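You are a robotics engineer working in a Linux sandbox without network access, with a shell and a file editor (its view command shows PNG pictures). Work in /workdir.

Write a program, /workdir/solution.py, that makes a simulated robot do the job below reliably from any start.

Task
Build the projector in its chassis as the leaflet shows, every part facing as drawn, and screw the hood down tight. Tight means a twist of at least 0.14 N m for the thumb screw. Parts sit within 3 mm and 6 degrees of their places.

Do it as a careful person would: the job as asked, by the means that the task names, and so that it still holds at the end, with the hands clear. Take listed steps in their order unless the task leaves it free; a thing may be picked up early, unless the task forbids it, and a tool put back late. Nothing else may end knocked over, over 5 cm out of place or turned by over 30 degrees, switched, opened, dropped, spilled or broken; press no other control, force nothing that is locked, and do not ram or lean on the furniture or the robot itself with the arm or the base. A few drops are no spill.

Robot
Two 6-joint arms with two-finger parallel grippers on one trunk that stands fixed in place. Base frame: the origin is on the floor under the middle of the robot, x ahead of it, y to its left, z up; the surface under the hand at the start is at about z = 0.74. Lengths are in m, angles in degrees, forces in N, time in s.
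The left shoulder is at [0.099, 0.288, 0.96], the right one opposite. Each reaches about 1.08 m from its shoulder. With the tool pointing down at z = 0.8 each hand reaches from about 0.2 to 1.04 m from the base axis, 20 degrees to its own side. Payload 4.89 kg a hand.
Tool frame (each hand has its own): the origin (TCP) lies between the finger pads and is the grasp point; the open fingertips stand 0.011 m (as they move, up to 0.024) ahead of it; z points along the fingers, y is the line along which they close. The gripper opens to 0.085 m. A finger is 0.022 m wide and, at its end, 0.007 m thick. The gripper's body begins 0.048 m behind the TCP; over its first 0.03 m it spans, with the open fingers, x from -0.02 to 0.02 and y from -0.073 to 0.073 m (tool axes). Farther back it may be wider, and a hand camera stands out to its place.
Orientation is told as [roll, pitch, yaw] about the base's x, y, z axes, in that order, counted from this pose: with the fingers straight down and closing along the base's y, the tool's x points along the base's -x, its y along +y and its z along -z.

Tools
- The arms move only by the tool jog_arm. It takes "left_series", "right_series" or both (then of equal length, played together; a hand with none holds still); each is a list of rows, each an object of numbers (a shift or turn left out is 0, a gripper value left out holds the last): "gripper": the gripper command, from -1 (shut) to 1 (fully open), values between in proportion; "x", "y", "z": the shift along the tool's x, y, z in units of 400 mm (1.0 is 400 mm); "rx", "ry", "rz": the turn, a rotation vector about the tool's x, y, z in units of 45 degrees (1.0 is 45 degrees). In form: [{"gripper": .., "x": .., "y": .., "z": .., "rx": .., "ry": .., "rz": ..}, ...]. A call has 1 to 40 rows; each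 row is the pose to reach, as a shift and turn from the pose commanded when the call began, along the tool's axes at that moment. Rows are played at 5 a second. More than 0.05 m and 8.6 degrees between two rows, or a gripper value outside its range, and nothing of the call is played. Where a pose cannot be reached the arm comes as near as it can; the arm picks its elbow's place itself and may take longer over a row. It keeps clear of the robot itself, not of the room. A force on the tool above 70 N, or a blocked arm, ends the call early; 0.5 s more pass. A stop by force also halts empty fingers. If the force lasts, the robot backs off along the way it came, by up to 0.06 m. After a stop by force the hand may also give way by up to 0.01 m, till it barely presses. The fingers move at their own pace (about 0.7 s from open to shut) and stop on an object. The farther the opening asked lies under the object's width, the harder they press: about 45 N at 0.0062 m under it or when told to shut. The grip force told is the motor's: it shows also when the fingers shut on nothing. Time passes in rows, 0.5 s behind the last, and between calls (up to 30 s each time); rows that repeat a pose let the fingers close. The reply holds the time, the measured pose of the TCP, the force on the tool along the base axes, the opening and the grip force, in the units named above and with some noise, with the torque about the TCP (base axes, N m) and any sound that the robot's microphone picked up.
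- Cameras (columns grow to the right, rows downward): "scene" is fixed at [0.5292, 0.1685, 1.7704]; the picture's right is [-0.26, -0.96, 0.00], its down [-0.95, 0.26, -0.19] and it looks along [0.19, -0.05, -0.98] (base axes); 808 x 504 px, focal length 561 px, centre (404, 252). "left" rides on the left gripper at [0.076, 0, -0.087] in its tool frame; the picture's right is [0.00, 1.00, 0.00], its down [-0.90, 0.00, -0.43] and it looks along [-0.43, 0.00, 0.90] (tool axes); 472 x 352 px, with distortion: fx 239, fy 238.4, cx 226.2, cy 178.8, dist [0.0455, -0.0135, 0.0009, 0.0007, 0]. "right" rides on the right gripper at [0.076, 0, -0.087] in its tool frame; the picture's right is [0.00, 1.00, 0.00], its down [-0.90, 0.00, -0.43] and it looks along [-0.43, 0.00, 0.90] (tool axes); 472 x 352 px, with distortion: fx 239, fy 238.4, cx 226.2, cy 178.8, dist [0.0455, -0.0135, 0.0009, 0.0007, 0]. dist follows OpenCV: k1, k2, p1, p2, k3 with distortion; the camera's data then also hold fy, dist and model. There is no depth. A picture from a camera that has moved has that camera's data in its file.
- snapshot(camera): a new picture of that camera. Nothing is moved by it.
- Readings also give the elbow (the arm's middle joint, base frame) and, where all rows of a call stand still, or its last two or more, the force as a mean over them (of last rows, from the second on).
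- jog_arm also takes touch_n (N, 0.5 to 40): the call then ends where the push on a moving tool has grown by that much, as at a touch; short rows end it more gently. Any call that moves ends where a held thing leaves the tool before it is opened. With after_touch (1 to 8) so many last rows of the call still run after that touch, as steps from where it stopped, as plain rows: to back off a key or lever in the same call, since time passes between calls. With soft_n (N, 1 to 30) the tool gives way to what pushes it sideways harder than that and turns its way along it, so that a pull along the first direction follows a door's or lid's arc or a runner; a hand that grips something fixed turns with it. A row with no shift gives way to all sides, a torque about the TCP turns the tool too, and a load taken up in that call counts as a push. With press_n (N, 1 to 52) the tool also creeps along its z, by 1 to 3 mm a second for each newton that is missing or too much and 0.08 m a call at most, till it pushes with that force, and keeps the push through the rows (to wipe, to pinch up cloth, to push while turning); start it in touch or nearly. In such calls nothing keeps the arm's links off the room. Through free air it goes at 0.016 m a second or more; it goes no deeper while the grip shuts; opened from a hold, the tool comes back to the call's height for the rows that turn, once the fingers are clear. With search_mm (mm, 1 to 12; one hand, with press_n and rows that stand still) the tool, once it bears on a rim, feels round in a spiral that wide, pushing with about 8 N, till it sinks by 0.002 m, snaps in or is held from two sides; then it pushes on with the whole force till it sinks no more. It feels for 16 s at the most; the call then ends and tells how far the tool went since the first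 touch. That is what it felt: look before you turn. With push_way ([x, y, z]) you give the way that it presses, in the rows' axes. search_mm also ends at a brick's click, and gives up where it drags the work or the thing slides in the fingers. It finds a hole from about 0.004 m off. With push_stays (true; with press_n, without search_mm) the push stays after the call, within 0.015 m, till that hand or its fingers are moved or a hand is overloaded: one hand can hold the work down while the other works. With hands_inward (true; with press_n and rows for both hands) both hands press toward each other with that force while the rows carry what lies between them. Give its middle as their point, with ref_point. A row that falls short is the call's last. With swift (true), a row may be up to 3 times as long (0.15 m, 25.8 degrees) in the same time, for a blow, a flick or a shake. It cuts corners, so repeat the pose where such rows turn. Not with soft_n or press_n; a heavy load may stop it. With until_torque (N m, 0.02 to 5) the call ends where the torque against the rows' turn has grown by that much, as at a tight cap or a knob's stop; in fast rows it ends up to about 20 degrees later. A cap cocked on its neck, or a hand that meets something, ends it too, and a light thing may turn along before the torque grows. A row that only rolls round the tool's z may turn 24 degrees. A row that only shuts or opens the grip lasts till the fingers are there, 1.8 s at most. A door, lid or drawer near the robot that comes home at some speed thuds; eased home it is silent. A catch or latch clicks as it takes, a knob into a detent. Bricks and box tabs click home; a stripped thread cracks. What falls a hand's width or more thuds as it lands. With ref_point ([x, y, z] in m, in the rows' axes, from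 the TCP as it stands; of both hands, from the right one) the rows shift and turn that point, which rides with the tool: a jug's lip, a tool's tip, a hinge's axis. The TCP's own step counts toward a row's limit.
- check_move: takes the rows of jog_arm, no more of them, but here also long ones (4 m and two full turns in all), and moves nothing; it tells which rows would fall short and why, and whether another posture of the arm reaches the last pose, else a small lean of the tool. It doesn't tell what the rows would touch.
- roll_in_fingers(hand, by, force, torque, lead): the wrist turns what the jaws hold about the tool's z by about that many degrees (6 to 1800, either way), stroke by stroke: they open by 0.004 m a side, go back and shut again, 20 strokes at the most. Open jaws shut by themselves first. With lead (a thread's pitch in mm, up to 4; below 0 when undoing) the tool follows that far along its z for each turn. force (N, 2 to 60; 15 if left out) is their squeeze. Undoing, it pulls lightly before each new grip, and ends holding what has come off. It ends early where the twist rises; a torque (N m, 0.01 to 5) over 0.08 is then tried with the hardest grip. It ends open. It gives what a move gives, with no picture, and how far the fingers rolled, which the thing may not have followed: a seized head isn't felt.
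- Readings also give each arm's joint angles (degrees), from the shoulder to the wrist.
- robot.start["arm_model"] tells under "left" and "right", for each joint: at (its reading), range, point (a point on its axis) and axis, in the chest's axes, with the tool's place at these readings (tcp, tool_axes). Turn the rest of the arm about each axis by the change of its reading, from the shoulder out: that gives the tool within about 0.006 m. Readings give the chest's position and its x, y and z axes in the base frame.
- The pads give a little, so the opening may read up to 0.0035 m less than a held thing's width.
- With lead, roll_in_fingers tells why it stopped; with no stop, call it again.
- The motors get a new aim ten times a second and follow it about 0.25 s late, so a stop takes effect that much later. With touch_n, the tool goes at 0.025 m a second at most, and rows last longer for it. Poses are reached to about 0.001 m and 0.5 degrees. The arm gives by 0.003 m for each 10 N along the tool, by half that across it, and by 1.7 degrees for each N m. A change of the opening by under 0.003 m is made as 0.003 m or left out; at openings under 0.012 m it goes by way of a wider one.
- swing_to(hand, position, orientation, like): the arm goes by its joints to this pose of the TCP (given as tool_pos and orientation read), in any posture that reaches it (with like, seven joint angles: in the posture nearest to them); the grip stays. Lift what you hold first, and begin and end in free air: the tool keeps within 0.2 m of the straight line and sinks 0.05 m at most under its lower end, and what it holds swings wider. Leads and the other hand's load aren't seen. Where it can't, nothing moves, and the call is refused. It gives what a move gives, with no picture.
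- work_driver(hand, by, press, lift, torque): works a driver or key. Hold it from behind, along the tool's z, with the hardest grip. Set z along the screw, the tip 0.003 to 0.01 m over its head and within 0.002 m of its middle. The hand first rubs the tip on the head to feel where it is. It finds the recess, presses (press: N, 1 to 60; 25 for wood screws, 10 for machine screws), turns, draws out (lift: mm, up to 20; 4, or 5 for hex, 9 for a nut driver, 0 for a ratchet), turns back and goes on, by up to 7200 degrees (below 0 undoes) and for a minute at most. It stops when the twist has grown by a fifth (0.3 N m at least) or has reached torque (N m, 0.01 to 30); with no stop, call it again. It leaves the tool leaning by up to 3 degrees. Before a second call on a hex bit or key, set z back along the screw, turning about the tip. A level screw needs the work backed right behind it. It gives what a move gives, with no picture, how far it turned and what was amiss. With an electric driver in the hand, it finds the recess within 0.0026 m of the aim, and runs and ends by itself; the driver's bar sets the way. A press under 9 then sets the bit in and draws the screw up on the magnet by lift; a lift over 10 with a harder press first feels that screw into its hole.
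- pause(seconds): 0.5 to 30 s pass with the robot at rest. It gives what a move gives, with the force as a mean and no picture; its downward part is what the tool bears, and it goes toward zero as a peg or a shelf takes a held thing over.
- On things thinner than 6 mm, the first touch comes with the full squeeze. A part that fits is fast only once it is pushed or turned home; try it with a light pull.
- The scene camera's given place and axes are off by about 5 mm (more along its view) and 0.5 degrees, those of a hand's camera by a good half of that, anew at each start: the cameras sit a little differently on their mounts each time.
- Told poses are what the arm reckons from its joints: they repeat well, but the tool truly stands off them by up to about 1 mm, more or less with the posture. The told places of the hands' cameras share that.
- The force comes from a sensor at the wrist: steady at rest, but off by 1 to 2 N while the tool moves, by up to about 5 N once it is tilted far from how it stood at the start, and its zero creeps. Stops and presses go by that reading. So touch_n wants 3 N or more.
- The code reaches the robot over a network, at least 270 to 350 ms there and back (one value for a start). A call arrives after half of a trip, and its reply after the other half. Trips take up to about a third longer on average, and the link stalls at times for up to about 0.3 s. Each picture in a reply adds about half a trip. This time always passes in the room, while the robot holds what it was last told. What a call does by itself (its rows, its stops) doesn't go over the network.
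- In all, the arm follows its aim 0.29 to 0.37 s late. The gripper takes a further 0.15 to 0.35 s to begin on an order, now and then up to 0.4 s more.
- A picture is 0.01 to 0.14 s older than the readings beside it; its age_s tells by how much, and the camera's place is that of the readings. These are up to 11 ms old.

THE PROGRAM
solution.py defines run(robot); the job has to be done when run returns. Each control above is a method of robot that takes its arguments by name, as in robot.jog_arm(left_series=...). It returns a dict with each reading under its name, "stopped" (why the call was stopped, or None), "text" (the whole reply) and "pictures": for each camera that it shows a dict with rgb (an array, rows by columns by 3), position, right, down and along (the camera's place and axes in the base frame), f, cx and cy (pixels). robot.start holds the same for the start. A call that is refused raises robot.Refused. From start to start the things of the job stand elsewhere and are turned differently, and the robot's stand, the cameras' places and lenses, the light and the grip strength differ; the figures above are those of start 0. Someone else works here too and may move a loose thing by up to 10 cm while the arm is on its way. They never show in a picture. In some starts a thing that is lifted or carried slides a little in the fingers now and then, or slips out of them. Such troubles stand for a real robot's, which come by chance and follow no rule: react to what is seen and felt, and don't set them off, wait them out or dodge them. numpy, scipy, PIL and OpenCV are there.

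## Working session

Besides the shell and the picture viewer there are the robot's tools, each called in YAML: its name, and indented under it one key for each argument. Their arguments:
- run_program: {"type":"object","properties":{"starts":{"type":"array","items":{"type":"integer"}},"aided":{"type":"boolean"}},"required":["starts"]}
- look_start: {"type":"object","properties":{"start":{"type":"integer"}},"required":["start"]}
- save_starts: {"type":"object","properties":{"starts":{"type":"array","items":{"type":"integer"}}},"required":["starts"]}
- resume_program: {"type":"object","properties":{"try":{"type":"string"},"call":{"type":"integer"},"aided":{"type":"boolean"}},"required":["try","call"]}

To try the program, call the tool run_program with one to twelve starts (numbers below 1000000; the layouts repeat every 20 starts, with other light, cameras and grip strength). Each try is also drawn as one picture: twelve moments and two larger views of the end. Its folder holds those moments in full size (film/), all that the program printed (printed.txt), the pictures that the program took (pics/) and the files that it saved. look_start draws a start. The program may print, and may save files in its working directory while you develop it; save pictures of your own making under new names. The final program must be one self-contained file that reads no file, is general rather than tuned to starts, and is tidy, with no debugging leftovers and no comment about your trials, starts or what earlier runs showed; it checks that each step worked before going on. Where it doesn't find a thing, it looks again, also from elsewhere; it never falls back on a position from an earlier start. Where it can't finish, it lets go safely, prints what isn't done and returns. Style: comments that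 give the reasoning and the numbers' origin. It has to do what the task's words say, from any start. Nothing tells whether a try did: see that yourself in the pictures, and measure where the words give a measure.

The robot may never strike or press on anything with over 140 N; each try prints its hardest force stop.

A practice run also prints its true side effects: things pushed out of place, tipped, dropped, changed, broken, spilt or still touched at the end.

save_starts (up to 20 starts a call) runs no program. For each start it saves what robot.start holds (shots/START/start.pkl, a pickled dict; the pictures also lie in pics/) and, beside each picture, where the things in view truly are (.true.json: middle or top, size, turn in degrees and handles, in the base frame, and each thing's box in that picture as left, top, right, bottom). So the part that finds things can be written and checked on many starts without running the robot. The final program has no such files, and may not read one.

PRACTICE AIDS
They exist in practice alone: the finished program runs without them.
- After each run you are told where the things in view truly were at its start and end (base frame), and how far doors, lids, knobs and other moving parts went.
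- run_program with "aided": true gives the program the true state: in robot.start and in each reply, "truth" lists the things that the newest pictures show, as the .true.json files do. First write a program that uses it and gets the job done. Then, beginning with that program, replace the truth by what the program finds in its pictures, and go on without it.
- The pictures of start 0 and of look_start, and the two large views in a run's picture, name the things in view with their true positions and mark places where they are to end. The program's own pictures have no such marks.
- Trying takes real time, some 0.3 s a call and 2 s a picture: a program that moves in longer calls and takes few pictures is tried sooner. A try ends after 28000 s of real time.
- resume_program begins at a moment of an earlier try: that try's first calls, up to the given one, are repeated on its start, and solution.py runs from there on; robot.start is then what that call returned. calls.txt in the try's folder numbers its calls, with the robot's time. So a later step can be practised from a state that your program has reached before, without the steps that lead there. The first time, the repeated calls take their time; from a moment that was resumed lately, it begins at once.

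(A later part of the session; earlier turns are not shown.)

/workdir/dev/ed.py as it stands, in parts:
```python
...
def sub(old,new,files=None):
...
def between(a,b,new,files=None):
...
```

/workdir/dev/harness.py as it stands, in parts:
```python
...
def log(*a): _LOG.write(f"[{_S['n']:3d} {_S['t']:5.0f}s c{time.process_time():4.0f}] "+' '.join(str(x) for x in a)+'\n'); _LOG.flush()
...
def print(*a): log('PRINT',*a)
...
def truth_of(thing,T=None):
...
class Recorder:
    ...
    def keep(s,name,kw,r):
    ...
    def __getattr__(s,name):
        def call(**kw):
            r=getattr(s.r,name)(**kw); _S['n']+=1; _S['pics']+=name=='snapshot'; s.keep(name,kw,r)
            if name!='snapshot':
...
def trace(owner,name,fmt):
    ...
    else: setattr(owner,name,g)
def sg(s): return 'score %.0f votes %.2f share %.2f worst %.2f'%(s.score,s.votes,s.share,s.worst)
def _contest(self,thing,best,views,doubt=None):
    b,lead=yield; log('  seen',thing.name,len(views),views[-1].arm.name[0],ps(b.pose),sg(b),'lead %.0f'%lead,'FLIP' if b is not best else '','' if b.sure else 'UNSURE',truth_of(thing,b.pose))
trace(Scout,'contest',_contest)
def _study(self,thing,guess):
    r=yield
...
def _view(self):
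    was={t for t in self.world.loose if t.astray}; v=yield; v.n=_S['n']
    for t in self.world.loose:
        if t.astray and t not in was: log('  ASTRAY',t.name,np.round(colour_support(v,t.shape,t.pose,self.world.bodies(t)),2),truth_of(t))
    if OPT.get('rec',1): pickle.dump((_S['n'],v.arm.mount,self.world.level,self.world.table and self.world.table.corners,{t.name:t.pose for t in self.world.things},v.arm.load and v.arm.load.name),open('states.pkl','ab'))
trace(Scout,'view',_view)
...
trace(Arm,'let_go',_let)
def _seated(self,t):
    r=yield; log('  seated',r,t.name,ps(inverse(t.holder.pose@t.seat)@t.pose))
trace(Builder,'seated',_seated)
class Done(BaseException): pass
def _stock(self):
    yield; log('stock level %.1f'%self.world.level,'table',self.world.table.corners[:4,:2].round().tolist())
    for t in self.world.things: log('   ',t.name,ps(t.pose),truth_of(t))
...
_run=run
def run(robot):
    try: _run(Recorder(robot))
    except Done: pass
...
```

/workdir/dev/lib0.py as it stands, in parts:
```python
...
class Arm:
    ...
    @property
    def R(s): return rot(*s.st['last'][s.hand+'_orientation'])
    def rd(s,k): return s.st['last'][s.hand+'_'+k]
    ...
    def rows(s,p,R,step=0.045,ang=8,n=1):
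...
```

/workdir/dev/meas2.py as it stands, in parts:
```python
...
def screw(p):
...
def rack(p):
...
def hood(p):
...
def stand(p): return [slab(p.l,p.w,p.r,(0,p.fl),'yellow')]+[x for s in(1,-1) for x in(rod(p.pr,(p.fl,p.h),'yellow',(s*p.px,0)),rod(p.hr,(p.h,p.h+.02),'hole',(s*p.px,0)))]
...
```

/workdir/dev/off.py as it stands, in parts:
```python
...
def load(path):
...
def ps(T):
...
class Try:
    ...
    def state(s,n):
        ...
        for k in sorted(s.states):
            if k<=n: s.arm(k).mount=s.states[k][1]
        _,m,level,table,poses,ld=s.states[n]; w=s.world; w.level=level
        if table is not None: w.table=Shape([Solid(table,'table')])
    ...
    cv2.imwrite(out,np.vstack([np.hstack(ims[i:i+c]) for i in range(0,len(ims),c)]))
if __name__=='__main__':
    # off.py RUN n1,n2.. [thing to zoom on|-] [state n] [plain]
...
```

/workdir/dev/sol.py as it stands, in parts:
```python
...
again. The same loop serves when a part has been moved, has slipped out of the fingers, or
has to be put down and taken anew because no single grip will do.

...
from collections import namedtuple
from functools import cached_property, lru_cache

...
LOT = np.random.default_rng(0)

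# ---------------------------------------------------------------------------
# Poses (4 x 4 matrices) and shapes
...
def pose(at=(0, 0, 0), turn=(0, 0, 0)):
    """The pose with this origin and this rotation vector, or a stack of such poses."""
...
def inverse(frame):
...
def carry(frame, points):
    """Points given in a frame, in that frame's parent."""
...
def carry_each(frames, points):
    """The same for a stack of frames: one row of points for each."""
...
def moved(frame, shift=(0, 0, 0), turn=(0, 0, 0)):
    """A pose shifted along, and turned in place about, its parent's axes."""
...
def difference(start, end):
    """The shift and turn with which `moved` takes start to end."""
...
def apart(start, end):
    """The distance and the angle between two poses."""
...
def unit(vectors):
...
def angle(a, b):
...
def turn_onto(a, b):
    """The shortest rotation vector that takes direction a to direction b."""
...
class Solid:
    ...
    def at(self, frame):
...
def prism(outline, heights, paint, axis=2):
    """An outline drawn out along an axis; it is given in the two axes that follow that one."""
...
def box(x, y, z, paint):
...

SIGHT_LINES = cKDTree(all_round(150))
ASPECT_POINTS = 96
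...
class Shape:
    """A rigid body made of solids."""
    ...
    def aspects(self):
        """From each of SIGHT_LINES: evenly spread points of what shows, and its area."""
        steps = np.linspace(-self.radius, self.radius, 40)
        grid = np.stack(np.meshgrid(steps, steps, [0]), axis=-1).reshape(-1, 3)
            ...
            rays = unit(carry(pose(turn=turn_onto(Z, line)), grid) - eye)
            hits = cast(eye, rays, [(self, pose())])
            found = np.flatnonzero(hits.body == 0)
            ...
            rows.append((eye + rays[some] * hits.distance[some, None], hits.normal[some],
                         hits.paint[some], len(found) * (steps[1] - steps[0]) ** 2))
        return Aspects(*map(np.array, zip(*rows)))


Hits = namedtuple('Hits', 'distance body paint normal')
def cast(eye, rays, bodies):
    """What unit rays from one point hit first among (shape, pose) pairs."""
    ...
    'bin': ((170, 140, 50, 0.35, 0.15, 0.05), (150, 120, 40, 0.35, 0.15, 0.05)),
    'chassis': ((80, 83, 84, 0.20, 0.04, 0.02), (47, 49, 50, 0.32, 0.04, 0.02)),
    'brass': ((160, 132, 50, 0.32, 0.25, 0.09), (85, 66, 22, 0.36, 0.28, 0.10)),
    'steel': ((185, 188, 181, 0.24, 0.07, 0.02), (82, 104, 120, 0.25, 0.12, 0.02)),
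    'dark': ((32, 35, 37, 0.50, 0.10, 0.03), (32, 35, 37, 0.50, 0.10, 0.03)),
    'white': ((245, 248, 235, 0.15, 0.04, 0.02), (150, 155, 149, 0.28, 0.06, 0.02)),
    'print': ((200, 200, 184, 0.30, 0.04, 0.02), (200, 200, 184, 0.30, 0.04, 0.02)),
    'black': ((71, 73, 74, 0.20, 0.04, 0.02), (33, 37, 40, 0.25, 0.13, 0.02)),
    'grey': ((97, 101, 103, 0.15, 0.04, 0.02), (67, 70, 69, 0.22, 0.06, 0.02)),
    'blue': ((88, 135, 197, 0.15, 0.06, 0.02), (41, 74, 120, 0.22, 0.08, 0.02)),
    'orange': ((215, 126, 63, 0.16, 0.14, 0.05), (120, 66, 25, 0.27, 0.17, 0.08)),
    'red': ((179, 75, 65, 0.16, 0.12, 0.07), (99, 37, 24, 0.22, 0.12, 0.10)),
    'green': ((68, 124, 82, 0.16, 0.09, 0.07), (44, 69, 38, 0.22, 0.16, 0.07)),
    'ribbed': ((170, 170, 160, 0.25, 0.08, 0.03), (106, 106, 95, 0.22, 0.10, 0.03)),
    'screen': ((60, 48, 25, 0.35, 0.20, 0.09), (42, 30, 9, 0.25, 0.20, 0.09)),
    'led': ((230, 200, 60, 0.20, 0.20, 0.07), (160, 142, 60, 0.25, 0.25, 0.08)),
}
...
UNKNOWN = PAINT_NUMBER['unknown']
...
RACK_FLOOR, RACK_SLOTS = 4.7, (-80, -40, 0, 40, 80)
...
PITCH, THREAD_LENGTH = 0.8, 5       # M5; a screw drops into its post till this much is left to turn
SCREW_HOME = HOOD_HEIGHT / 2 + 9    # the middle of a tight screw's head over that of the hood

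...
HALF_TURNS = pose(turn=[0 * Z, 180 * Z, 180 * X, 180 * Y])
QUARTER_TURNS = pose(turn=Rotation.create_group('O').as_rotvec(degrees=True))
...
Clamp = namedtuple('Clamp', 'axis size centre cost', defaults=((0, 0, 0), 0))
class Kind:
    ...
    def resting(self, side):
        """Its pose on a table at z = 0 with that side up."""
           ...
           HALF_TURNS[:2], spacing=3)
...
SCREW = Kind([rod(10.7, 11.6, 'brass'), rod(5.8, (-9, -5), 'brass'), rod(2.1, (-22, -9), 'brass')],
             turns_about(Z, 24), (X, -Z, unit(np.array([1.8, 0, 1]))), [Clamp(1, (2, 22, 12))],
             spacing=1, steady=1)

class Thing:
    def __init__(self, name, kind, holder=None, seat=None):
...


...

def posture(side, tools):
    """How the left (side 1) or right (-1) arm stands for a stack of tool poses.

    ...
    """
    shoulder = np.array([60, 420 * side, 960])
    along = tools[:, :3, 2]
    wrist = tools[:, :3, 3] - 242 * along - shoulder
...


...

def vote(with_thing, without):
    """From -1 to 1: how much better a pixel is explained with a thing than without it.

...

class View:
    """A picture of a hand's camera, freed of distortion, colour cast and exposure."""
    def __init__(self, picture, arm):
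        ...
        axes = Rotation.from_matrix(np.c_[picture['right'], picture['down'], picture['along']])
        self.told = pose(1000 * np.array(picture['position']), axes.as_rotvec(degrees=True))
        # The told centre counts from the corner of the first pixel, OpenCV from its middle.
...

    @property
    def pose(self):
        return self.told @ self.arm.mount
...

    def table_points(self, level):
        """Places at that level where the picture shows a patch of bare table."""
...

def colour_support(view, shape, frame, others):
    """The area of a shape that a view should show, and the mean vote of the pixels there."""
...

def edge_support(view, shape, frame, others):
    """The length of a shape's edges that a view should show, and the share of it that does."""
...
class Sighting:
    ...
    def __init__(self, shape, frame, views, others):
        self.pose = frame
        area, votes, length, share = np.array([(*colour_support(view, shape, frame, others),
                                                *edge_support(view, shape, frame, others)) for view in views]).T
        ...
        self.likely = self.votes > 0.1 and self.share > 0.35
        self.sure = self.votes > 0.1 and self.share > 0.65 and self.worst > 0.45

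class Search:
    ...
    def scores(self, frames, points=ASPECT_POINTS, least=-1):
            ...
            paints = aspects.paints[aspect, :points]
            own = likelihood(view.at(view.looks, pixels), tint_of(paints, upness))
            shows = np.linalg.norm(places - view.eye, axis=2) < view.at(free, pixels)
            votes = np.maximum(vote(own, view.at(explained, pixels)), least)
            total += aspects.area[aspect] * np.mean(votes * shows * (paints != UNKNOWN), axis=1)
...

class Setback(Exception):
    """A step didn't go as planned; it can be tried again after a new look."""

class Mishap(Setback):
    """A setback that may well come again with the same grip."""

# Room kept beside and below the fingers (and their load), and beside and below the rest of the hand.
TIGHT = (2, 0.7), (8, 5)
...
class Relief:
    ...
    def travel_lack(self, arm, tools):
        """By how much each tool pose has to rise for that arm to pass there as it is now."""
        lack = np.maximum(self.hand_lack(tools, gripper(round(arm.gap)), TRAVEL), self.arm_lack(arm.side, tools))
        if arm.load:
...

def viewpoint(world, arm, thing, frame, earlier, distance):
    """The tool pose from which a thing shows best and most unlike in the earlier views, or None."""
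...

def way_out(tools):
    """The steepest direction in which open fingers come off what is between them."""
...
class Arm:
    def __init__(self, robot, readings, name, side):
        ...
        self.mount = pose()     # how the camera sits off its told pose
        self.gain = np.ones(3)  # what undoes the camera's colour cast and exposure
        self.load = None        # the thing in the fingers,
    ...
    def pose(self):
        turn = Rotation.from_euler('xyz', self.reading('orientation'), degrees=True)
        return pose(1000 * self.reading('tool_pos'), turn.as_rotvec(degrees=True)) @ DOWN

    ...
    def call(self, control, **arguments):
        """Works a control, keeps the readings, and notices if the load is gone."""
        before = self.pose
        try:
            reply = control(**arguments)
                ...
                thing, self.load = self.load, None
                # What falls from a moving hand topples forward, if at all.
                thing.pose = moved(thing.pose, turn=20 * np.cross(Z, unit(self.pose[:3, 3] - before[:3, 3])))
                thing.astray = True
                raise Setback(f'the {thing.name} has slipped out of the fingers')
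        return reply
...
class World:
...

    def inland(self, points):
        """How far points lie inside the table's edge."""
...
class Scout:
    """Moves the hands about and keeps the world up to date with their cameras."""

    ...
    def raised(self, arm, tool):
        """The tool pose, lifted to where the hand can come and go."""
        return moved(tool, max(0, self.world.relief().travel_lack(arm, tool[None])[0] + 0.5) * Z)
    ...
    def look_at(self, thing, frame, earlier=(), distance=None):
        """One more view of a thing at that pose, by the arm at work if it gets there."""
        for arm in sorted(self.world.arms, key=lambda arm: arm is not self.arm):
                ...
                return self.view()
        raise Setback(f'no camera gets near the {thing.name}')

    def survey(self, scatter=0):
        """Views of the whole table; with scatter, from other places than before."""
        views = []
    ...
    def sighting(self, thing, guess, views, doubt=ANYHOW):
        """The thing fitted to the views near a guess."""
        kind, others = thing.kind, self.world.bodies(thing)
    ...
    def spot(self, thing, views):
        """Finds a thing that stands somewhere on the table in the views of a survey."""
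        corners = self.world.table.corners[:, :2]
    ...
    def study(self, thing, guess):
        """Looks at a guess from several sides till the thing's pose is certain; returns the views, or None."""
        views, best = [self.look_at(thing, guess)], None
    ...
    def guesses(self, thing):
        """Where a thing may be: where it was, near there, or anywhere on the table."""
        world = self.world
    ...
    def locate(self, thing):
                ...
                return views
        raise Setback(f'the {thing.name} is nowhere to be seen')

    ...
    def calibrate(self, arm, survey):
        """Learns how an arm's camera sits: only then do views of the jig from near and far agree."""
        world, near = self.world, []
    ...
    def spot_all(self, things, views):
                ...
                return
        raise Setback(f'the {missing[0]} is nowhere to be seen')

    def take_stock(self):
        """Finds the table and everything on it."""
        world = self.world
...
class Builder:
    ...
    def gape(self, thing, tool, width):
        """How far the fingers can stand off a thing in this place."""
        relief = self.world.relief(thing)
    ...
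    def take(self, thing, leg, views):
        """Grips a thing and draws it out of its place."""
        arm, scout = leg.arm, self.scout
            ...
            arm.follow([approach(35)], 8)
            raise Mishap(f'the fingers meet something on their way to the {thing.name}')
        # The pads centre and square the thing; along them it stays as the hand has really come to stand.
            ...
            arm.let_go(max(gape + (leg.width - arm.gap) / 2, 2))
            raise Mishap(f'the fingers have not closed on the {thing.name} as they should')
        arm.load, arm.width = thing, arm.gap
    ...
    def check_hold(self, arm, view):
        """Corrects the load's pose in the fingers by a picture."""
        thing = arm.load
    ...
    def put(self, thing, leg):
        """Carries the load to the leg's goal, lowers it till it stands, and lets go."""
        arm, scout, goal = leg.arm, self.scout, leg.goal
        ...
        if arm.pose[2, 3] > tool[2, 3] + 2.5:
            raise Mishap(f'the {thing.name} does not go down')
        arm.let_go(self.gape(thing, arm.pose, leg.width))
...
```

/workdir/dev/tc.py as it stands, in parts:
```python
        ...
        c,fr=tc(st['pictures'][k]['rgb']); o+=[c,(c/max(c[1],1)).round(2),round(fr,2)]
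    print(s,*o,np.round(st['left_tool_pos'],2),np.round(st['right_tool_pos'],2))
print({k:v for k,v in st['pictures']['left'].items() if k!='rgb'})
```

```bash
cd /workdir/dev && python - <<'EOF'
from ed import *
# paints
sub("'chassis': ((80, 83, 84, 0.20, 0.04, 0.02), (47, 49, 50, 0.32, 0.04, 0.02)),","'chassis': ((75, 78, 78, 0.22, 0.04, 0.02), (42, 44, 44, 0.35, 0.04, 0.02)),")
sub("'steel': ((185, 188, 181, 0.24, 0.07, 0.02), (82, 104, 120, 0.25, 0.12, 0.02)),","'steel': ((188, 192, 185, 0.27, 0.07, 0.02), (78, 90, 98, 0.33, 0.17, 0.03)),\n    'between fins': ((60, 63, 62, 0.60, 0.12, 0.03), (50, 54, 55, 0.65, 0.12, 0.03)),")
sub("'white': ((245, 248, 235, 0.15, 0.04, 0.02), (150, 155, 149, 0.28, 0.06, 0.02)),","'white': ((235, 238, 225, 0.18, 0.04, 0.02), (140, 145, 139, 0.32, 0.07, 0.02)),")
sub("'black': ((71, 73, 74, 0.20, 0.04, 0.02), (33, 37, 40, 0.25, 0.13, 0.02)),","'black': ((66, 69, 69, 0.23, 0.04, 0.02), (31, 34, 37, 0.23, 0.11, 0.02)),")
sub("'grey': ((97, 101, 103, 0.15, 0.04, 0.02), (67, 70, 69, 0.22, 0.06, 0.02)),","'grey': ((97, 101, 102, 0.25, 0.04, 0.02), (67, 70, 69, 0.27, 0.06, 0.02)),")
sub("'blue': ((88, 135, 197, 0.15, 0.06, 0.02), (41, 74, 120, 0.22, 0.08, 0.02)),","'blue': ((84, 130, 191, 0.18, 0.06, 0.02), (42, 74, 118, 0.24, 0.11, 0.02)),")
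sub("(120, 66, 25, 0.27, 0.17, 0.08)","(114, 62, 25, 0.29, 0.21, 0.08)"); sub("(99, 37, 24, 0.22, 0.12, 0.10)","(100, 38, 26, 0.24, 0.18, 0.11)"); sub("((68, 124, 82, 0.16, 0.09, 0.07), (44, 69, 38, 0.22, 0.16, 0.07))","((62, 118, 76, 0.16, 0.09, 0.07), (40, 67, 37, 0.22, 0.20, 0.08))")
sub("(106, 106, 95, 0.22, 0.10, 0.03)","(92, 95, 87, 0.30, 0.10, 0.03)"); sub("(42, 30, 9, 0.25, 0.20, 0.09)","(33, 26, 15, 0.28, 0.30, 0.08)"); sub("(160, 142, 60, 0.25, 0.25, 0.08)","(140, 122, 40, 0.30, 0.35, 0.12)")
# things
between("class Thing:","# ------",'''# How much reason there is to look for a thing again.
UNDISTURBED, MAYBE_MOVED, ASTRAY = range(3)


class Thing:
    def __init__(self, name, kind, holder=None, seat=None):
        self.name, self.kind, self.shape = name, kind, kind.shape
        self.holder, self.seat = holder, seat   # what it belongs in, and its pose there
        self.pose = None        # where it was last known to be, in the base frame
        self.state = UNDISTURBED
        self.tumbled = False    # whether it has fallen, and no picture has shown since which side is up
        self.seated = False
        self.alarms = 0         # how often a picture has missed it in its place
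        self.mishaps = 0        # what is added to the cost of grips that have failed on it


''')
# vision
between("def vote(","class View",'''def vote(seen, tint, without):
    """From -1 to 1: how much better a pixel is explained by a thing's tint than without the thing.

    Either way it could show something that isn't known yet; hence the lower bounds. A pixel within
    about two scatters of the tint never counts against it, however well it suits the background.
    """
    with_thing = likelihood(seen, tint)
    strangeness = np.clip((TINT_PEAK[tint] - with_thing - 2.5) / 2.5, 0, 1)
    return np.clip((np.maximum(with_thing, 0) - np.maximum(without, 1)) / 3, -strangeness, 1)


''')
sub("self.told = pose(1000 * np.array(picture['position']), axes","self.told = pose(1000 * np.array(picture['position']) + arm.zero, axes")
sub('''    @property
    def eye(self):''','''    def shifted(self, shift):
        """This view as taken from a little elsewhere."""
        return View({**self.picture, 'position': (self.told[:3, 3] + shift - self.arm.zero) / 1000}, self.arm)

    @property
    def eye(self):''') if 0 else None
sub('''    def table_points(self''','''    def correct(self):
        """Brings a view from before its arm's calibration up to date."""
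        self.told, self.tool = moved(self.told, self.arm.zero), moved(self.tool, self.arm.zero)
        vars(self).pop('clear', None)

    def table_points(self''')
between("def colour_support","def edge_support",'''Support = namedtuple('Support', 'area votes against')


def colour_support(view, shape, frame, others):
    """The area of a shape that a view should show, the mean vote there, and the share of votes against."""
    corners = np.clip(view.project(carry(frame, shape.corners)), 0, view.size - 1)
    low, high = corners.min(axis=0), corners.max(axis=0)
    pixels = np.stack(np.meshgrid(*np.linspace(low, high, 50).T), axis=-1).reshape(-1, 2)
    own = cast(view.eye, view.rays(pixels), [(shape, frame)])
    covered = (own.distance < view.at(view.clear, pixels)) & (own.paint != UNKNOWN)
    pixels, own = pixels[covered], Hits(*(column[covered] for column in own))
    rest = view.cast(pixels, others)
    shows = own.distance < rest.distance + 2
    if not shows.any():
        return Support(0, 0, 0)
    seen = view.at(view.looks, pixels)
    votes = vote(seen, tint_of(own.paint, own.normal[:, 2]),
                 likelihood(seen, tint_of(rest.paint, rest.normal[:, 2])))[shows]
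    depth = own.distance[shows] * (view.rays(pixels[shows]) @ view.pose[:3, 2])
    return Support(np.prod((high - low) / 49) * np.sum((depth / view.focal) ** 2), votes.mean(), np.mean(votes < -0.5))


''')
sub("(*colour_support(view, shape, frame, others),","(*colour_support(view, shape, frame, others)[:2],")
sub("self.sure = self.votes > 0.1 and","self.sure = self.votes > 0 and")
sub("""            own = likelihood(view.at(view.looks, pixels), tint_of(paints, upness))
""","")
sub("vote(own, view.at(explained, pixels))","vote(view.at(view.looks, pixels), tint_of(paints, upness), view.at(explained, pixels))")
# space
between("        lack = np.maximum(self.hand_lack(tools, gripper(round","DOWN =",'''        # An empty hand gets the room to open and shut.
        hand = gripper(round(arm.gap)) if arm.load else gripper(10, (WIDE_OPEN - 10) / 2)
        lack = np.maximum(self.hand_lack(tools, hand, TRAVEL), self.arm_lack(arm.side, tools))
        if arm.load:
            lack = np.maximum(lack, self.lack(carry_each(tools @ arm.hold, arm.load.shape.skin), *TRAVEL[0]))
        return lack


''')
between("def viewpoint(","Grips = ",'''def viewpoint(world, arm, thing, frame, earlier, distance, rival):
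    """The tool pose from which a thing shows best and most unlike in the earlier views, or None.

    With a rival pose, what counts most is that the two would look different from there.
    """
    # The thing should show near the picture's middle, which the fingers leave free.
    sight = pose(turn=-17 * Y)[:3, 2]
    target = frame[:3, 3]
    spin, lean, scale = np.array(list(itertools.product(range(0, 360, 15), (30, 15, -5, -22), (1, 1.3)))).T
    tools = (pose(target, np.outer(spin, Z)) @ pose(turn=np.outer(lean, Y)) @ DOWN
             @ pose(-CAMERA_AT - distance * np.outer(scale, sight)))
    stance = posture(arm.side, tools)
    usable = stance.possible & (stance.stretch < FULL_STRETCH - 15) & (world.relief().travel_lack(arm, tools) <= 0)
    if not usable.any():
        return None
    eyes = carry_each(tools, CAMERA_AT[None])[:, 0]
    novelty = np.min([np.full(len(tools), 60)] + [angle(eyes - target, view.eye - target) for view in earlier], axis=0)
    effort = np.abs(stance.roll - posture(arm.side, arm.pose[None]).roll) / 10
    # A little chance keeps a look that has failed from being repeated just as it was.
    merit = np.where(usable, novelty - effort - 40 * scale - 0.5 * lean + LOT.uniform(0, 5, len(tools)), -np.inf)
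    shortlist = np.argsort(-merit)[:min(usable.sum(), 30 if rival is None else 150)]
    others = world.bodies(thing)
    shown, telling = np.zeros((2, len(shortlist)))
    for i, eye in enumerate(eyes[shortlist]):
        rays = rays_onto(eye, target, thing.shape.radius, 14 if rival is None else 40)
        own = cast(eye, rays, [(thing.shape, frame)])
        free = own.distance < cast(eye, rays, others).distance + 2
        shown[i] = free.sum() / max(np.sum(own.body == 0), 1)
        if rival is not None:
            telling[i] = np.sum(free & (own.paint != cast(eye, rays, [(thing.shape, rival)]).paint))
    return tools[shortlist[np.argmax(merit[shortlist] + 60 * shown + 200 * telling / max(telling.max(), 1))]]


''')
between("        steps = np.linspace(-self.radius","            hits = cast(eye, rays, [(self","""        rows, count = [], 40
        for line in SIGHT_LINES.data:
            eye = 20 * self.radius * line
            rays = rays_onto(eye, np.zeros(3), self.radius, count)
""")
sub("len(found) * (steps[1] - steps[0]) ** 2","len(found) * (2 * self.radius / (count - 1)) ** 2")
sub("SIGHT_LINES = ",'''def rays_onto(eye, target, radius, count):
    """A square of rays, so many a side, that covers a ball round the target."""
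    steps = np.linspace(-radius, radius, count)
    grid = np.stack(np.meshgrid(steps, steps, [0]), axis=-1).reshape(-1, 3)
    return unit(carry(pose(target, turn_onto(Z, eye - target)), grid) - eye)


SIGHT_LINES = ''')
# arm
sub("        self.gain = np.ones(3)  #","        self.zero = np.zeros(3)  # what makes its told places agree with the other arm's\n        self.gain = np.ones(3)  #")
sub("1000 * self.reading('tool_pos'), turn","1000 * self.reading('tool_pos') + self.zero, turn")
sub("        before = self.pose\n","")
between("                # What falls from a moving","                raise Setback(f'the {thing.name} has slipped","                thing.state, thing.tumbled = ASTRAY, True\n")
sub('''    def inland(self''','''    def shut_in(self, thing):
        """Whether a part is under the hood, or the hood under a screw."""
        if thing is self.hood:
            return any(screw.seated for screw in self.screws)
        return thing in self.parts and thing.seated and apart(self.hood.pose, self.chassis.pose)[0] < 180

    def disturb(self, thing):
        """Notes that whatever is next to a thing may have been touched by it."""
        for other in self.loose:
            if apart(other.pose, thing.pose * [[1], [1], [1], [1]])[0] < 0:
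                pass
            reach = other.shape.radius + thing.shape.radius + 40
            if np.linalg.norm((other.pose - thing.pose)[:2, 3]) < reach:
                other.state = max(other.state, MAYBE_MOVED)

    def inland(self'''.replace("""            if apart(other.pose, thing.pose * [[1], [1], [1], [1]])[0] < 0:
                pass
""",""))
EOF
rm src/60_job.py
cat > src/60_scout.py <<'EOF'
# ---------------------------------------------------------------------------
# Looking
# ---------------------------------------------------------------------------

HIGH = 1080     # a hand at this height clears the leaflet, the tallest thing on the table
# Places (x, y, pitch) from which the left hand sees its half of the table; the right one mirrors them.
LOOKOUTS = ((540, 400, 0), (770, 400, 0), (860, 330, -20), (730, 100, -10), (540, 120, 0))

# How far a guessed pose may be off: x, y, z and the turns about them.
ANYHOW = (10, 10, 10, 10, 10, 10)
UPRIGHT = (10, 10, 2, 0.01, 0.01, 10)
WITHIN_PLAY = (2, 2, 0.5, 0.01, 0.01, 1)


class Scout:
    """Moves the hands about and keeps the world up to date with their cameras."""

    def __init__(self, world):
        self.world = world
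        self.arm = world.arms[0]    # the arm at work; the other one waits at its side

    def raised(self, arm, tool):
        """The tool pose, lifted to where the hand can come and go."""
        return moved(tool, max(0, self.world.relief().travel_lack(arm, tool[None])[0] + 0.5) * Z)

    def park(self, arm):
        home = aimed((450, 620 * arm.side, HIGH), -Z, 0)
        if apart(arm.pose, home)[0] > 20:
            arm.follow(route(self.world.relief(), arm, home))

    def travel(self, arm, goal):
        for other in self.world.arms:
            if other is not arm:
                self.park(other)
        self.arm = arm
        arm.follow(route(self.world.relief(), arm, goal))

    def view(self):
        """A picture from where the hand is. Things that it misses in their places are to be looked for."""
        view = self.arm.view()
        for thing in self.world.loose:
            # A glint can raise a false alarm time and again, so each thing is allowed only a few.
            if thing.pose is not None and thing is not self.arm.load and not thing.state and thing.alarms < 3:
                support = colour_support(view, thing.shape, thing.pose, self.world.bodies(thing))
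                if support.area > 0.3 * thing.shape.aspects.area.mean() and support.against > 0.35:
                    thing.state, thing.alarms = MAYBE_MOVED, thing.alarms + 1
        return view

    def view_from(self, arm, tool):
        self.travel(arm, tool)
        arm.open_to(WIDE_OPEN)
        return self.view()

    def look_at(self, thing, frame, earlier=(), distance=None, rival=None):
        """One more view of a thing at that pose, by the arm at work if it gets there."""
        for arm in sorted(self.world.arms, key=lambda arm: arm is not self.arm):
            tool = viewpoint(self.world, arm, thing, frame, earlier, distance or 150 + 0.7 * thing.shape.radius, rival)
            if tool is not None:
                return self.view_from(arm, tool)
        raise Setback(f'no camera gets near the {thing.name}')

    def look_round(self, thing, count, distance=None):
        """So many views of a thing's place, from different sides."""
        views = []
        for _ in range(count):
            views.append(self.look_at(thing, thing.pose, views, distance))
        return views

    def survey(self, scatter=0):
        """Views of the whole table; with scatter, from other places than before."""
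        views = []
        for arm, (x, y, pitch) in itertools.product(self.world.arms, LOOKOUTS):
            back, aside, spin = LOT.uniform((0, -scatter, -scatter), scatter)
            place = x - back, y * arm.side + aside, HIGH
            views.append(self.view_from(arm, aimed(place, -pose(turn=pitch * Y)[:3, 2], spin)))
        return views

    def sighting(self, thing, guess, views, doubt=ANYHOW):
        """The thing fitted to the views near a guess."""
        kind, others = thing.kind, self.world.bodies(thing)
        frame = fit(kind.shape, guess, views, others, doubt, FROM_AFAR)
        if kind is SCREW:
            # Its turn about its own axis doesn't show; the grips want its y level.
            frame = frame @ pose(turn=np.degrees(np.arctan2(frame[2, 1], frame[2, 0])) * Z)
        side = frame[:3, :3] @ kind.sides[np.argmax(kind.sides @ frame[2, :3])]
        # What is level as nearly as the pictures can tell, a millimetre at its rim, is taken to be so.
        if angle(side, Z) < np.degrees(1 / kind.shape.radius):
            frame, doubt = moved(frame, turn=turn_onto(side, Z)), UPRIGHT
        return Sighting(kind.shape, fit(kind.shape, frame, views, others, doubt, FROM_NEAR[1:]), views, others)

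    def best_of(self, thing, guesses, views, doubt=ANYHOW):
        return max((self.sighting(thing, guess, views, doubt) for guess in guesses), key=lambda found: found.score)

    def contest(self, thing, found, views, doubt=ANYHOW):
        """The best of a sighting and its flips, and the pose of the next best unless that is clearly worse."""
        kind, others = thing.kind, self.world.bodies(thing)
        size = np.ptp(kind.shape.corners, axis=0)
        flips = [found.pose @ turn for turn in QUARTER_TURNS
                 if np.abs(np.abs(turn[:3, :3]) @ size - size).max() < 10 and (doubt is ANYHOW or turn[2, 2] > 0.9)]
        field = [found] + [Sighting(kind.shape, fit(kind.shape, flip, views, others, doubt), views, others)
                           for flip in unlike(kind, [found.pose] + flips, 24, 1, 30)[1:]]
        scores = np.array([sighting.score for sighting in field])
        if thing.pose is not None:
            # What hasn't fallen still has the same side up.
            same = [((sighting.pose @ kind.alike)[:, 2, :3] @ thing.pose[2, :3]).max() > 0.7 for sighting in field]
            scores[same] += (0.2 if thing.tumbled else 3) * CLEAR_LEAD
        first, *close = (field[i] for i in np.argsort(-scores) if scores[i] > scores.max() - CLEAR_LEAD)
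        if first is not found:
            found = self.sighting(thing, first.pose, views, doubt)
        return found, close[0].pose if close else None

    def spot(self, thing, views):
        """Finds a thing that stands somewhere on the table in the views of a survey."""
        corners = self.world.table.corners[:, :2]
        search = Search(thing.kind, views, self.world.bodies(thing), self.world.level)
        guesses = search.best(corners.min(axis=0), corners.max(axis=0), True, 4, thing.shape.radius)
        if guesses:
            found, _ = self.contest(thing, self.best_of(thing, guesses, views, UPRIGHT), views, UPRIGHT)
            if found.likely:
                thing.pose = found.pose

    def spot_all(self, things, views):
        """Spots these things, and surveys again from elsewhere for those still missing. The bin may be absent."""
        for again in (False, True, True):
            if again:
                views += self.survey(40)
            for thing in things:
                if thing.pose is None:
                    self.spot(thing, views)
            missing = [thing.name for thing in things if thing.pose is None and thing is not self.world.bin]
            if not missing:
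                return
        raise Setback(f'the {missing[0]} is nowhere to be seen')

    def study(self, thing, guess):
        """Looks at a guess from several sides till the thing's pose is certain; returns the views, or None."""
        views, rival = [self.look_at(thing, guess)], None
        while len(views) < 5:
            views.append(self.look_at(thing, guess, views, rival=rival))
            found = self.sighting(thing, guess, views)
            if not found.sure or thing.tumbled:
                search = Search(thing.kind, views, self.world.bodies(thing), self.world.level)
                near = search.best(guess[:2, 3] - 40, guess[:2, 3] + 40, False, 5)
                found = self.best_of(thing, [found.pose] + near, views)
            if found.score <= 0:
                return None
            found, rival = self.contest(thing, found, views)
            # Views that were aimed beside the thing are too poor to settle its pose.
            aimed_well, guess = apart(guess, found.pose)[0] < 25, found.pose
            if found.sure and aimed_well and rival is None:
                thing.tumbled = False
                break
        if not found.sure:
            return None
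        # Of poses that look alike, the one turned least from the last known is kept.
        known = guess if thing.kind is SCREW else thing.pose
        thing.pose = min(guess @ thing.kind.alike, key=lambda frame: apart(frame, known)[1])
        return views

    def guesses(self, thing):
        """Where a thing may be: where it was, near there, or anywhere on the table."""
        world, radius = self.world, thing.shape.radius
        if thing.state == ASTRAY:
            drop = world.relief(thing).lack(carry(thing.pose, thing.shape.skin), 0, 0)
            thing.pose = moved(thing.pose, min(drop, 0) * Z)
        else:
            yield thing.pose
        # A thing is moved by 100 at most, and rolls about as far when it falls.
        search = Search(thing.kind, self.look_round(thing, 3, 280), world.bodies(thing), world.level)
        yield from search.best(thing.pose[:2, 3] - 160, thing.pose[:2, 3] + 160, False, 3, radius)
        corners = world.table.corners[:, :2]
        search = Search(thing.kind, self.survey(40), world.bodies(thing), world.level)
        yield from search.best(corners.min(axis=0), corners.max(axis=0), False, 4, radius)

    def locate(self, thing):
        """Finds a thing exactly, wherever it is now, notes whether it is seated, and returns close views of it."""
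        views = next(filter(None, (self.study(thing, guess) for guess in self.guesses(thing))), None)
        thing.state = UNDISTURBED
        if views is None:
            raise Setback(f'the {thing.name} is nowhere to be seen')
        thing.seated = False
        if apart(thing.pose, thing.holder.pose @ thing.seat)[0] < 10:
            self.refit(thing.holder, views)
            thing.seated = is_seated(thing)
        return views

    def refit(self, thing, views):
        """Corrects the pose of the chassis or hood, which have a little play; what sits in it moves along."""
        others = self.world.bodies(thing)
        frame = fit(thing.shape, thing.pose, views, others, WITHIN_PLAY, (5, 2.5, 1.5))
        if Sighting(thing.shape, frame, views, others).likely:
            thing.pose = frame

    def calibrate(self, arm, survey):
        """Learns how an arm's camera sits: only then do views of the jig from near and far agree."""
        world, jig, self.arm = self.world, self.world.jig, arm
        near = self.look_round(jig, 5)
        views = [view for view in survey + near if view.arm is arm]
        for reaches in ((12, 8, 5, 3), (2, 1.5)):
            jig.pose = fit(JIG.shape, jig.pose, views, world.bodies(jig), UPRIGHT, reaches, arm)
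            world.level = jig.pose[2, 3]
            world.chassis.pose = self.best_of(world.chassis, jig.pose @ JIG.alike, near, UPRIGHT).pose

    def sort_plates(self, full_rack):
        """Tells by their colours which plate stands in which slot of the rack, and which way round."""
        world = self.world
        self.arm = world.nearer_arm(full_rack)
        views = self.look_round(full_rack, 3)
        world.rack.pose = self.sighting(full_rack, full_rack.pose, views, UPRIGHT).pose
        plates = [part for part in world.parts if part.kind in (FRESNEL, PANEL, MIRROR, BOARD)]
        slots = [world.rack.pose @ pose((x, 0, RACK_FLOOR)) for x in RACK_SLOTS]
        choices = np.array([[slot @ plate.kind.resting(Z) @ HALF_TURNS[:2] for slot in slots] for plate in plates])
        scores = np.zeros(choices.shape[:3])
        for choice, view in itertools.product(np.ndindex(scores.shape), views):
            support = colour_support(view, plates[choice[0]].shape, choices[choice], world.bodies())
            scores[choice] += support.area * support.votes
        for i, slot in zip(*linear_sum_assignment(-scores.max(axis=2))):
            plates[i].pose = choices[i, slot, scores[i, slot].argmax()]
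        world.rack.pose = self.best_of(world.rack, world.rack.pose @ FULL_RACK.alike, views, UPRIGHT).pose

    def take_stock(self):
        """Finds the table and everything on it."""
        world = self.world
        left, right = world.arms
        for arm in world.arms:
            arm.follow([moved(arm.pose, (HIGH - arm.pose[2, 3]) * Z)])
        views = self.survey()
        points = np.vstack([view.table_points(world.level) for view in views])[:, :2].astype('f4')
        # The cameras' errors make the table seem a little larger than it is.
        middle, size, turn = cv2.minAreaRect(points)
        world.table = Shape([prism(cv2.boxPoints((middle, np.subtract(size, 20), turn)), (-1, 0), 'table')])
        # The hands go lower only when the tall things are known. Of two things
        # in one colour the larger comes first, lest the smaller be seen in it.
        self.spot_all([world.leaflet, world.hood, world.jig, world.bin], views)
        world.chassis.pose = world.jig.pose
        self.calibrate(right, views)
        seen_by_right = world.jig.pose
        self.calibrate(left, views)
        right.zero = difference(seen_by_right, world.jig.pose)[0]
        for view in views:
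            view.correct()
        world.hood.pose = self.sighting(world.hood, world.hood.pose, views, UPRIGHT).pose
        full_rack = Thing('rack', FULL_RACK)
        self.spot_all([full_rack], views)
        self.sort_plates(full_rack)
        self.spot_all([world.stand, *world.loose], views)


def is_seated(thing):
    """Whether a thing is in its seat, well within the 3 mm and 6 degrees that the task allows."""
    seat = thing.holder.pose @ thing.seat
    off, turn = difference(seat, thing.pose)[0], turn_between(thing.kind, seat, thing.pose)
    if thing.kind is SCREW:
        # A screw leans a little till its thread takes, and sinks as it is turned.
        return np.hypot(*off[:2]) < 2.5 and -THREAD_LENGTH - 2 < off[2] < 2 and turn < 9
    return np.linalg.norm(off) < 2.2 and turn < 4.5
EOF
cat > src/70_builder.py <<'EOF'
# ---------------------------------------------------------------------------
# Building
# ---------------------------------------------------------------------------

TORQUE = 0.2        # N m; the task's 0.14 and a good margin for the wrist sensor's error
NEARLY_DOWN = 2.5   # what stands on the mouth of its guides is at least twice as high over its seat
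MOST_STEPS, MOST_SETBACKS = 150, 20     # a job without any trouble takes under 30 steps


class Builder:
    def __init__(self, robot):
        self.world = World(robot)
        self.scout = Scout(self.world)
        self.leg = None     # the carry under way,
        self.origin = None  # and the pose from which it began
        self.tight = []

    def gape(self, thing, tool, width):
        """How far the fingers can stand off a thing in this place."""
        relief = self.world.relief(thing)
        return next((gape for gape in (8, 5) if relief.hand_lack(tool[None], gripper(width, gape), TIGHT) <= 0), GAPE)

    def take(self, thing, leg, views):
        """Grips a thing and draws it out of its place."""
        arm, scout = leg.arm, self.scout

        def approach(back):
            tool = thing.pose @ leg.grip
            return moved(tool, back * way_out(tool))

        gape = self.gape(thing, approach(0), leg.width)
        scout.travel(arm, scout.raised(arm, approach(35)))
        arm.open_to(leg.width + 2 * gape)
        # A last look from right above shows whether it is still there.
        last = scout.sighting(thing, thing.pose, views + [scout.view()])
        if not last.sure or apart(last.pose, thing.pose)[0] > 3:
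            raise Mishap(f'the {thing.name} is not where it was')
        if apart(last.pose, thing.pose)[1] < 5:
            thing.pose = last.pose
        if arm.feel(approach(35), 5) > 4 or arm.feel(approach(0), 4) > 3:
            arm.follow([approach(35)], 8)
            raise Mishap(f'the fingers meet something on their way to the {thing.name}')
        arm.open_to(leg.width - SQUEEZE)
        if abs(arm.gap - leg.width) > 2:
            arm.let_go(max(gape + (leg.width - arm.gap) / 2, 2))
            raise Mishap(f'the fingers have not closed on the {thing.name} as they should')
        # The pads centre and square the thing; along them it stays as the hand has really come to stand.
        shift, turn = difference(pose(), inverse(arm.pose) @ approach(0))
        arm.load, arm.width = thing, arm.gap
        arm.hold = pose(shift * (1, 0, 1), turn * (0, 1, 0)) @ inverse(leg.grip)
        self.leg, self.origin = leg, thing.pose
        arm.follow([moved(arm.pose, 35 * way_out(arm.pose))], 8)

    def check_hold(self, arm, view):
        """Corrects the load's pose in the fingers by a picture."""
        thing = arm.load
        others = self.world.bodies(thing)

        def fitted(drop, doubt, reaches):
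            frame = fit(thing.shape, moved(thing.pose, -drop * Z), [view], others, doubt, reaches)
            return Sighting(thing.shape, frame, [view], others)

        # One picture tells little about the distance, so the grip is trusted unless the load has plainly slid.
        kept = fitted(0, (0.3,) * 6, FROM_NEAR)
        slid = max((fitted(drop, (1, 1, 4, 3, 3, 3), FROM_AFAR) for drop in (0, 5, 10, 15)),
                   key=lambda found: found.score)
        plainly = slid.score > kept.score + 0.1 * abs(slid.score) and max(apart(slid.pose, kept.pose)) > 2
        thing.pose = slid.pose if plainly else kept.pose
        arm.hold = inverse(arm.pose) @ thing.pose

    def put(self, thing, leg):
        """Carries the load to the leg's goal, lowers it till it stands, and lets go."""
        arm, scout, goal = leg.arm, self.scout, leg.goal

        def stuck():
            return thing.pose[2, 3] > goal[2, 3] + NEARLY_DOWN

        scout.travel(arm, scout.raised(arm, goal @ inverse(arm.hold)))
        # Load and seat show in one picture, so the camera's errors cancel.
        view = scout.view()
        self.check_hold(arm, view)
        if leg.final and thing.kind is not HOOD:
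            seat = inverse(thing.holder.pose) @ goal
            scout.refit(thing.holder, [view])
            goal = thing.holder.pose @ seat
        tool = goal @ inverse(arm.hold)
        mouth = moved(tool, self.world.relief().lack(carry(goal, thing.shape.skin), 2, 4) * Z)
        if arm.feel(mouth, 5) < 4:
            arm.settle(mouth)
            arm.feel(moved(tool, -3 * Z), 1.5, 6)
        if stuck():
            self.check_hold(arm, scout.view())
        if stuck() and leg.final:
            arm.wriggle_down(8, 3)
        if stuck():
            raise Mishap(f'the {thing.name} does not go down')
        arm.let_go(self.gape(thing, arm.pose, leg.width))

    def put_back(self, thing):
        """Gets rid of a load that won't go where it should: back where it was, or onto the bare table."""
        world, leg = self.world, self.leg
        place, self.origin = self.origin, None
        if place is None or apart(place, world.chassis.pose)[0] < 130:
            places = world.resting_places(thing)
            wanted = np.arange(len(grips(thing.kind).costs)) == leg.number
            costs = [grip_costs(world.relief(), thing.kind, place, wanted)[world.arms.index(leg.arm), leg.number]
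                     + LOT.uniform(0, 0.2) for place in places]
            if not np.isfinite(costs).any():
                raise Setback(f'there is no place to put the {thing.name} down')
            place = places[np.argmin(costs)]
        self.put(thing, leg._replace(goal=place, final=False))

    def advance(self, thing):
        """Looks where a thing is and, unless that is its seat, carries it one leg of the way there."""
        world, scout = self.world, self.scout
        if apart(scout.arm.pose, thing.pose)[0] > 120:
            scout.arm = world.nearer_arm(thing)
        views = scout.locate(thing)
        if thing.seated:
            return
        leg = plan(world, thing, scout.arm)
        # Each arm errs in its own way, so the one that carries looks for itself. The
        # hood hides its seat while it is carried, so that is looked at beforehand.
        if leg.arm is not scout.arm or thing is world.hood:
            scout.arm = leg.arm
            if thing is world.hood:
                scout.refit(world.chassis, scout.look_round(world.chassis, 2))
                if world.unclear():
                    return
            views = scout.locate(thing)
            leg = plan(world, thing, scout.arm)
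        try:
            self.take(thing, leg, views)
            self.put(thing, leg)
        except Setback:
            world.disturb(thing)
            if thing.state != ASTRAY:
                thing.mishaps = thing.mishaps + 0.5 * like_grips(thing.kind, leg.grip)
            raise

    def turning_pose(self, screw):
        """The arm and the tool pose to turn a screw with: upright, or leaning as little as the reach needs."""
        head = np.r_[(screw.holder.pose @ screw.seat)[:2, 3], screw.pose[2, 3]]
        relief = self.world.relief(screw)
        arms = sorted(self.world.arms, key=lambda arm: arm is not self.scout.arm)
        for lean, arm in itertools.product(range(9), arms):
            outward = unit((head - shoulder_of(arm.side)) * (1, 1, 0))
            along = unit(np.tan(np.radians(lean)) * outward - Z)
            # The pads end 4 past the middle of the head, and so keep off the hood when it is down.
            tools = np.array([aimed(head + (4 - fingertip(HEAD_WIDTH)) * along, along, spin)
                              for spin in range(0, 360, 10)])
            # With the last joint in its middle there is room for strokes either way.
            tool = tools[np.argmin(np.abs(posture(arm.side, tools).roll))]
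            if (posture(arm.side, self.scout.raised(arm, tool)[None]).stretch < FULL_STRETCH - 8
                    and relief.hand_lack(tools, gripper(HEAD_WIDTH, 4), TIGHT).max() <= 0):
                return arm, tool
        raise Setback(f'no hand can turn the {screw.name}')

    def tighten(self, screw):
        """Turns a screw that stands in its post till it takes the torque, and sees that its head is down."""
        scout = self.scout
        scout.arm = self.turning_pose(screw)[0]
        scout.locate(screw)
        if not screw.seated:
            return
        arm, tool = self.turning_pose(screw)
        scout.travel(arm, scout.raised(arm, tool))
        arm.open_to(HEAD_WIDTH + 14)
        if arm.feel(tool, 4) > 3:
            raise Setback(f'the fingers meet something on their way to the {screw.name}')
        # Each call makes about two turns; the thread has six and a quarter.
        for _ in range(6):
            arm.settle(tool)
            stop = arm.call(arm.robot.roll_in_fingers, hand=arm.name, by=800, lead=PITCH, torque=TORQUE)['stopped']
            if stop:
                break
            tool = moved(tool, (arm.pose[2, 3] - tool[2, 3]) * Z)
        arm.let_go(GAPE)
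        scout.locate(screw)
        height = carry(inverse(screw.holder.pose), screw.pose[:3, 3])[2] - SCREW_HOME
        if 'torque asked' not in (stop or '') or not screw.seated or height > 1.5:
            raise Setback(f'the {screw.name} has not come tight ({stop})')
        self.tight.append(screw)

    def still_to_do(self):
        """The steps that are left, in their order, each as words, a method and the thing that it takes."""
        world = self.world
        return ([('put down', self.put_back, arm.load) for arm in world.arms if arm.load]
                + [('look for', self.scout.locate, thing) for thing in world.unclear()]
                + [('fit', self.advance, thing) for thing in world.loose if not thing.seated]
                + [('tighten', self.tighten, screw) for screw in world.screws if screw not in self.tight])

    def build(self):
        self.scout.take_stock()
        setbacks = 0
        for _ in range(MOST_STEPS):
            if not self.still_to_do() or setbacks == MOST_SETBACKS:
                break
            _, step, thing = self.still_to_do()[0]
            try:
                step(thing)
            except Setback as setback:
                print(f'Setback: {setback}.')
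                setbacks += 1

    def stand_clear(self):
        """Lowers any load till it rests, lets go of it, and takes the hands away."""
        for arm in self.world.arms:
            with suppress(Setback):
                if arm.load:
                    drop = self.world.relief().lack(carry(arm.load.pose, arm.load.shape.skin), 0, -3)
                    arm.feel(moved(arm.pose, min(drop, 0) * Z), 3)
                    arm.let_go(GAPE)
            with suppress(Setback):
                self.scout.park(arm)


def run(robot):
    builder = Builder(robot)
    try:
        builder.build()
    except Setback as setback:
        print(f'Giving up: {setback}.')
    finally:
        builder.stand_clear()
    left = [f'{words} the {thing.name}' for words, _, thing in builder.still_to_do()]
    print(f'Not done: {", ".join(left)}.' if left else 'The projector is built and its hood is screwed down tight.')
EOF
python - <<'EOF'
from ed import *
import re
s=open('src/70_builder.py').read().replace('Mishap(','Setback('); open('src/70_builder.py','w').write(s)
between("class Mishap","# Room kept","")
sub("from functools","from contextlib import suppress\nfrom functools")
sub("SCREW_HOME =","HEAD_WIDTH = 22\nSCREW_HOME =")
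sub("Clamp(1, (2, 22, 12))","Clamp(1, (2, HEAD_WIDTH, 12))")
sub("def posture(side, tools):",'def shoulder_of(side):\n    return np.array([60, 420 * side, 960])\n\n\ndef posture(side, tools):')
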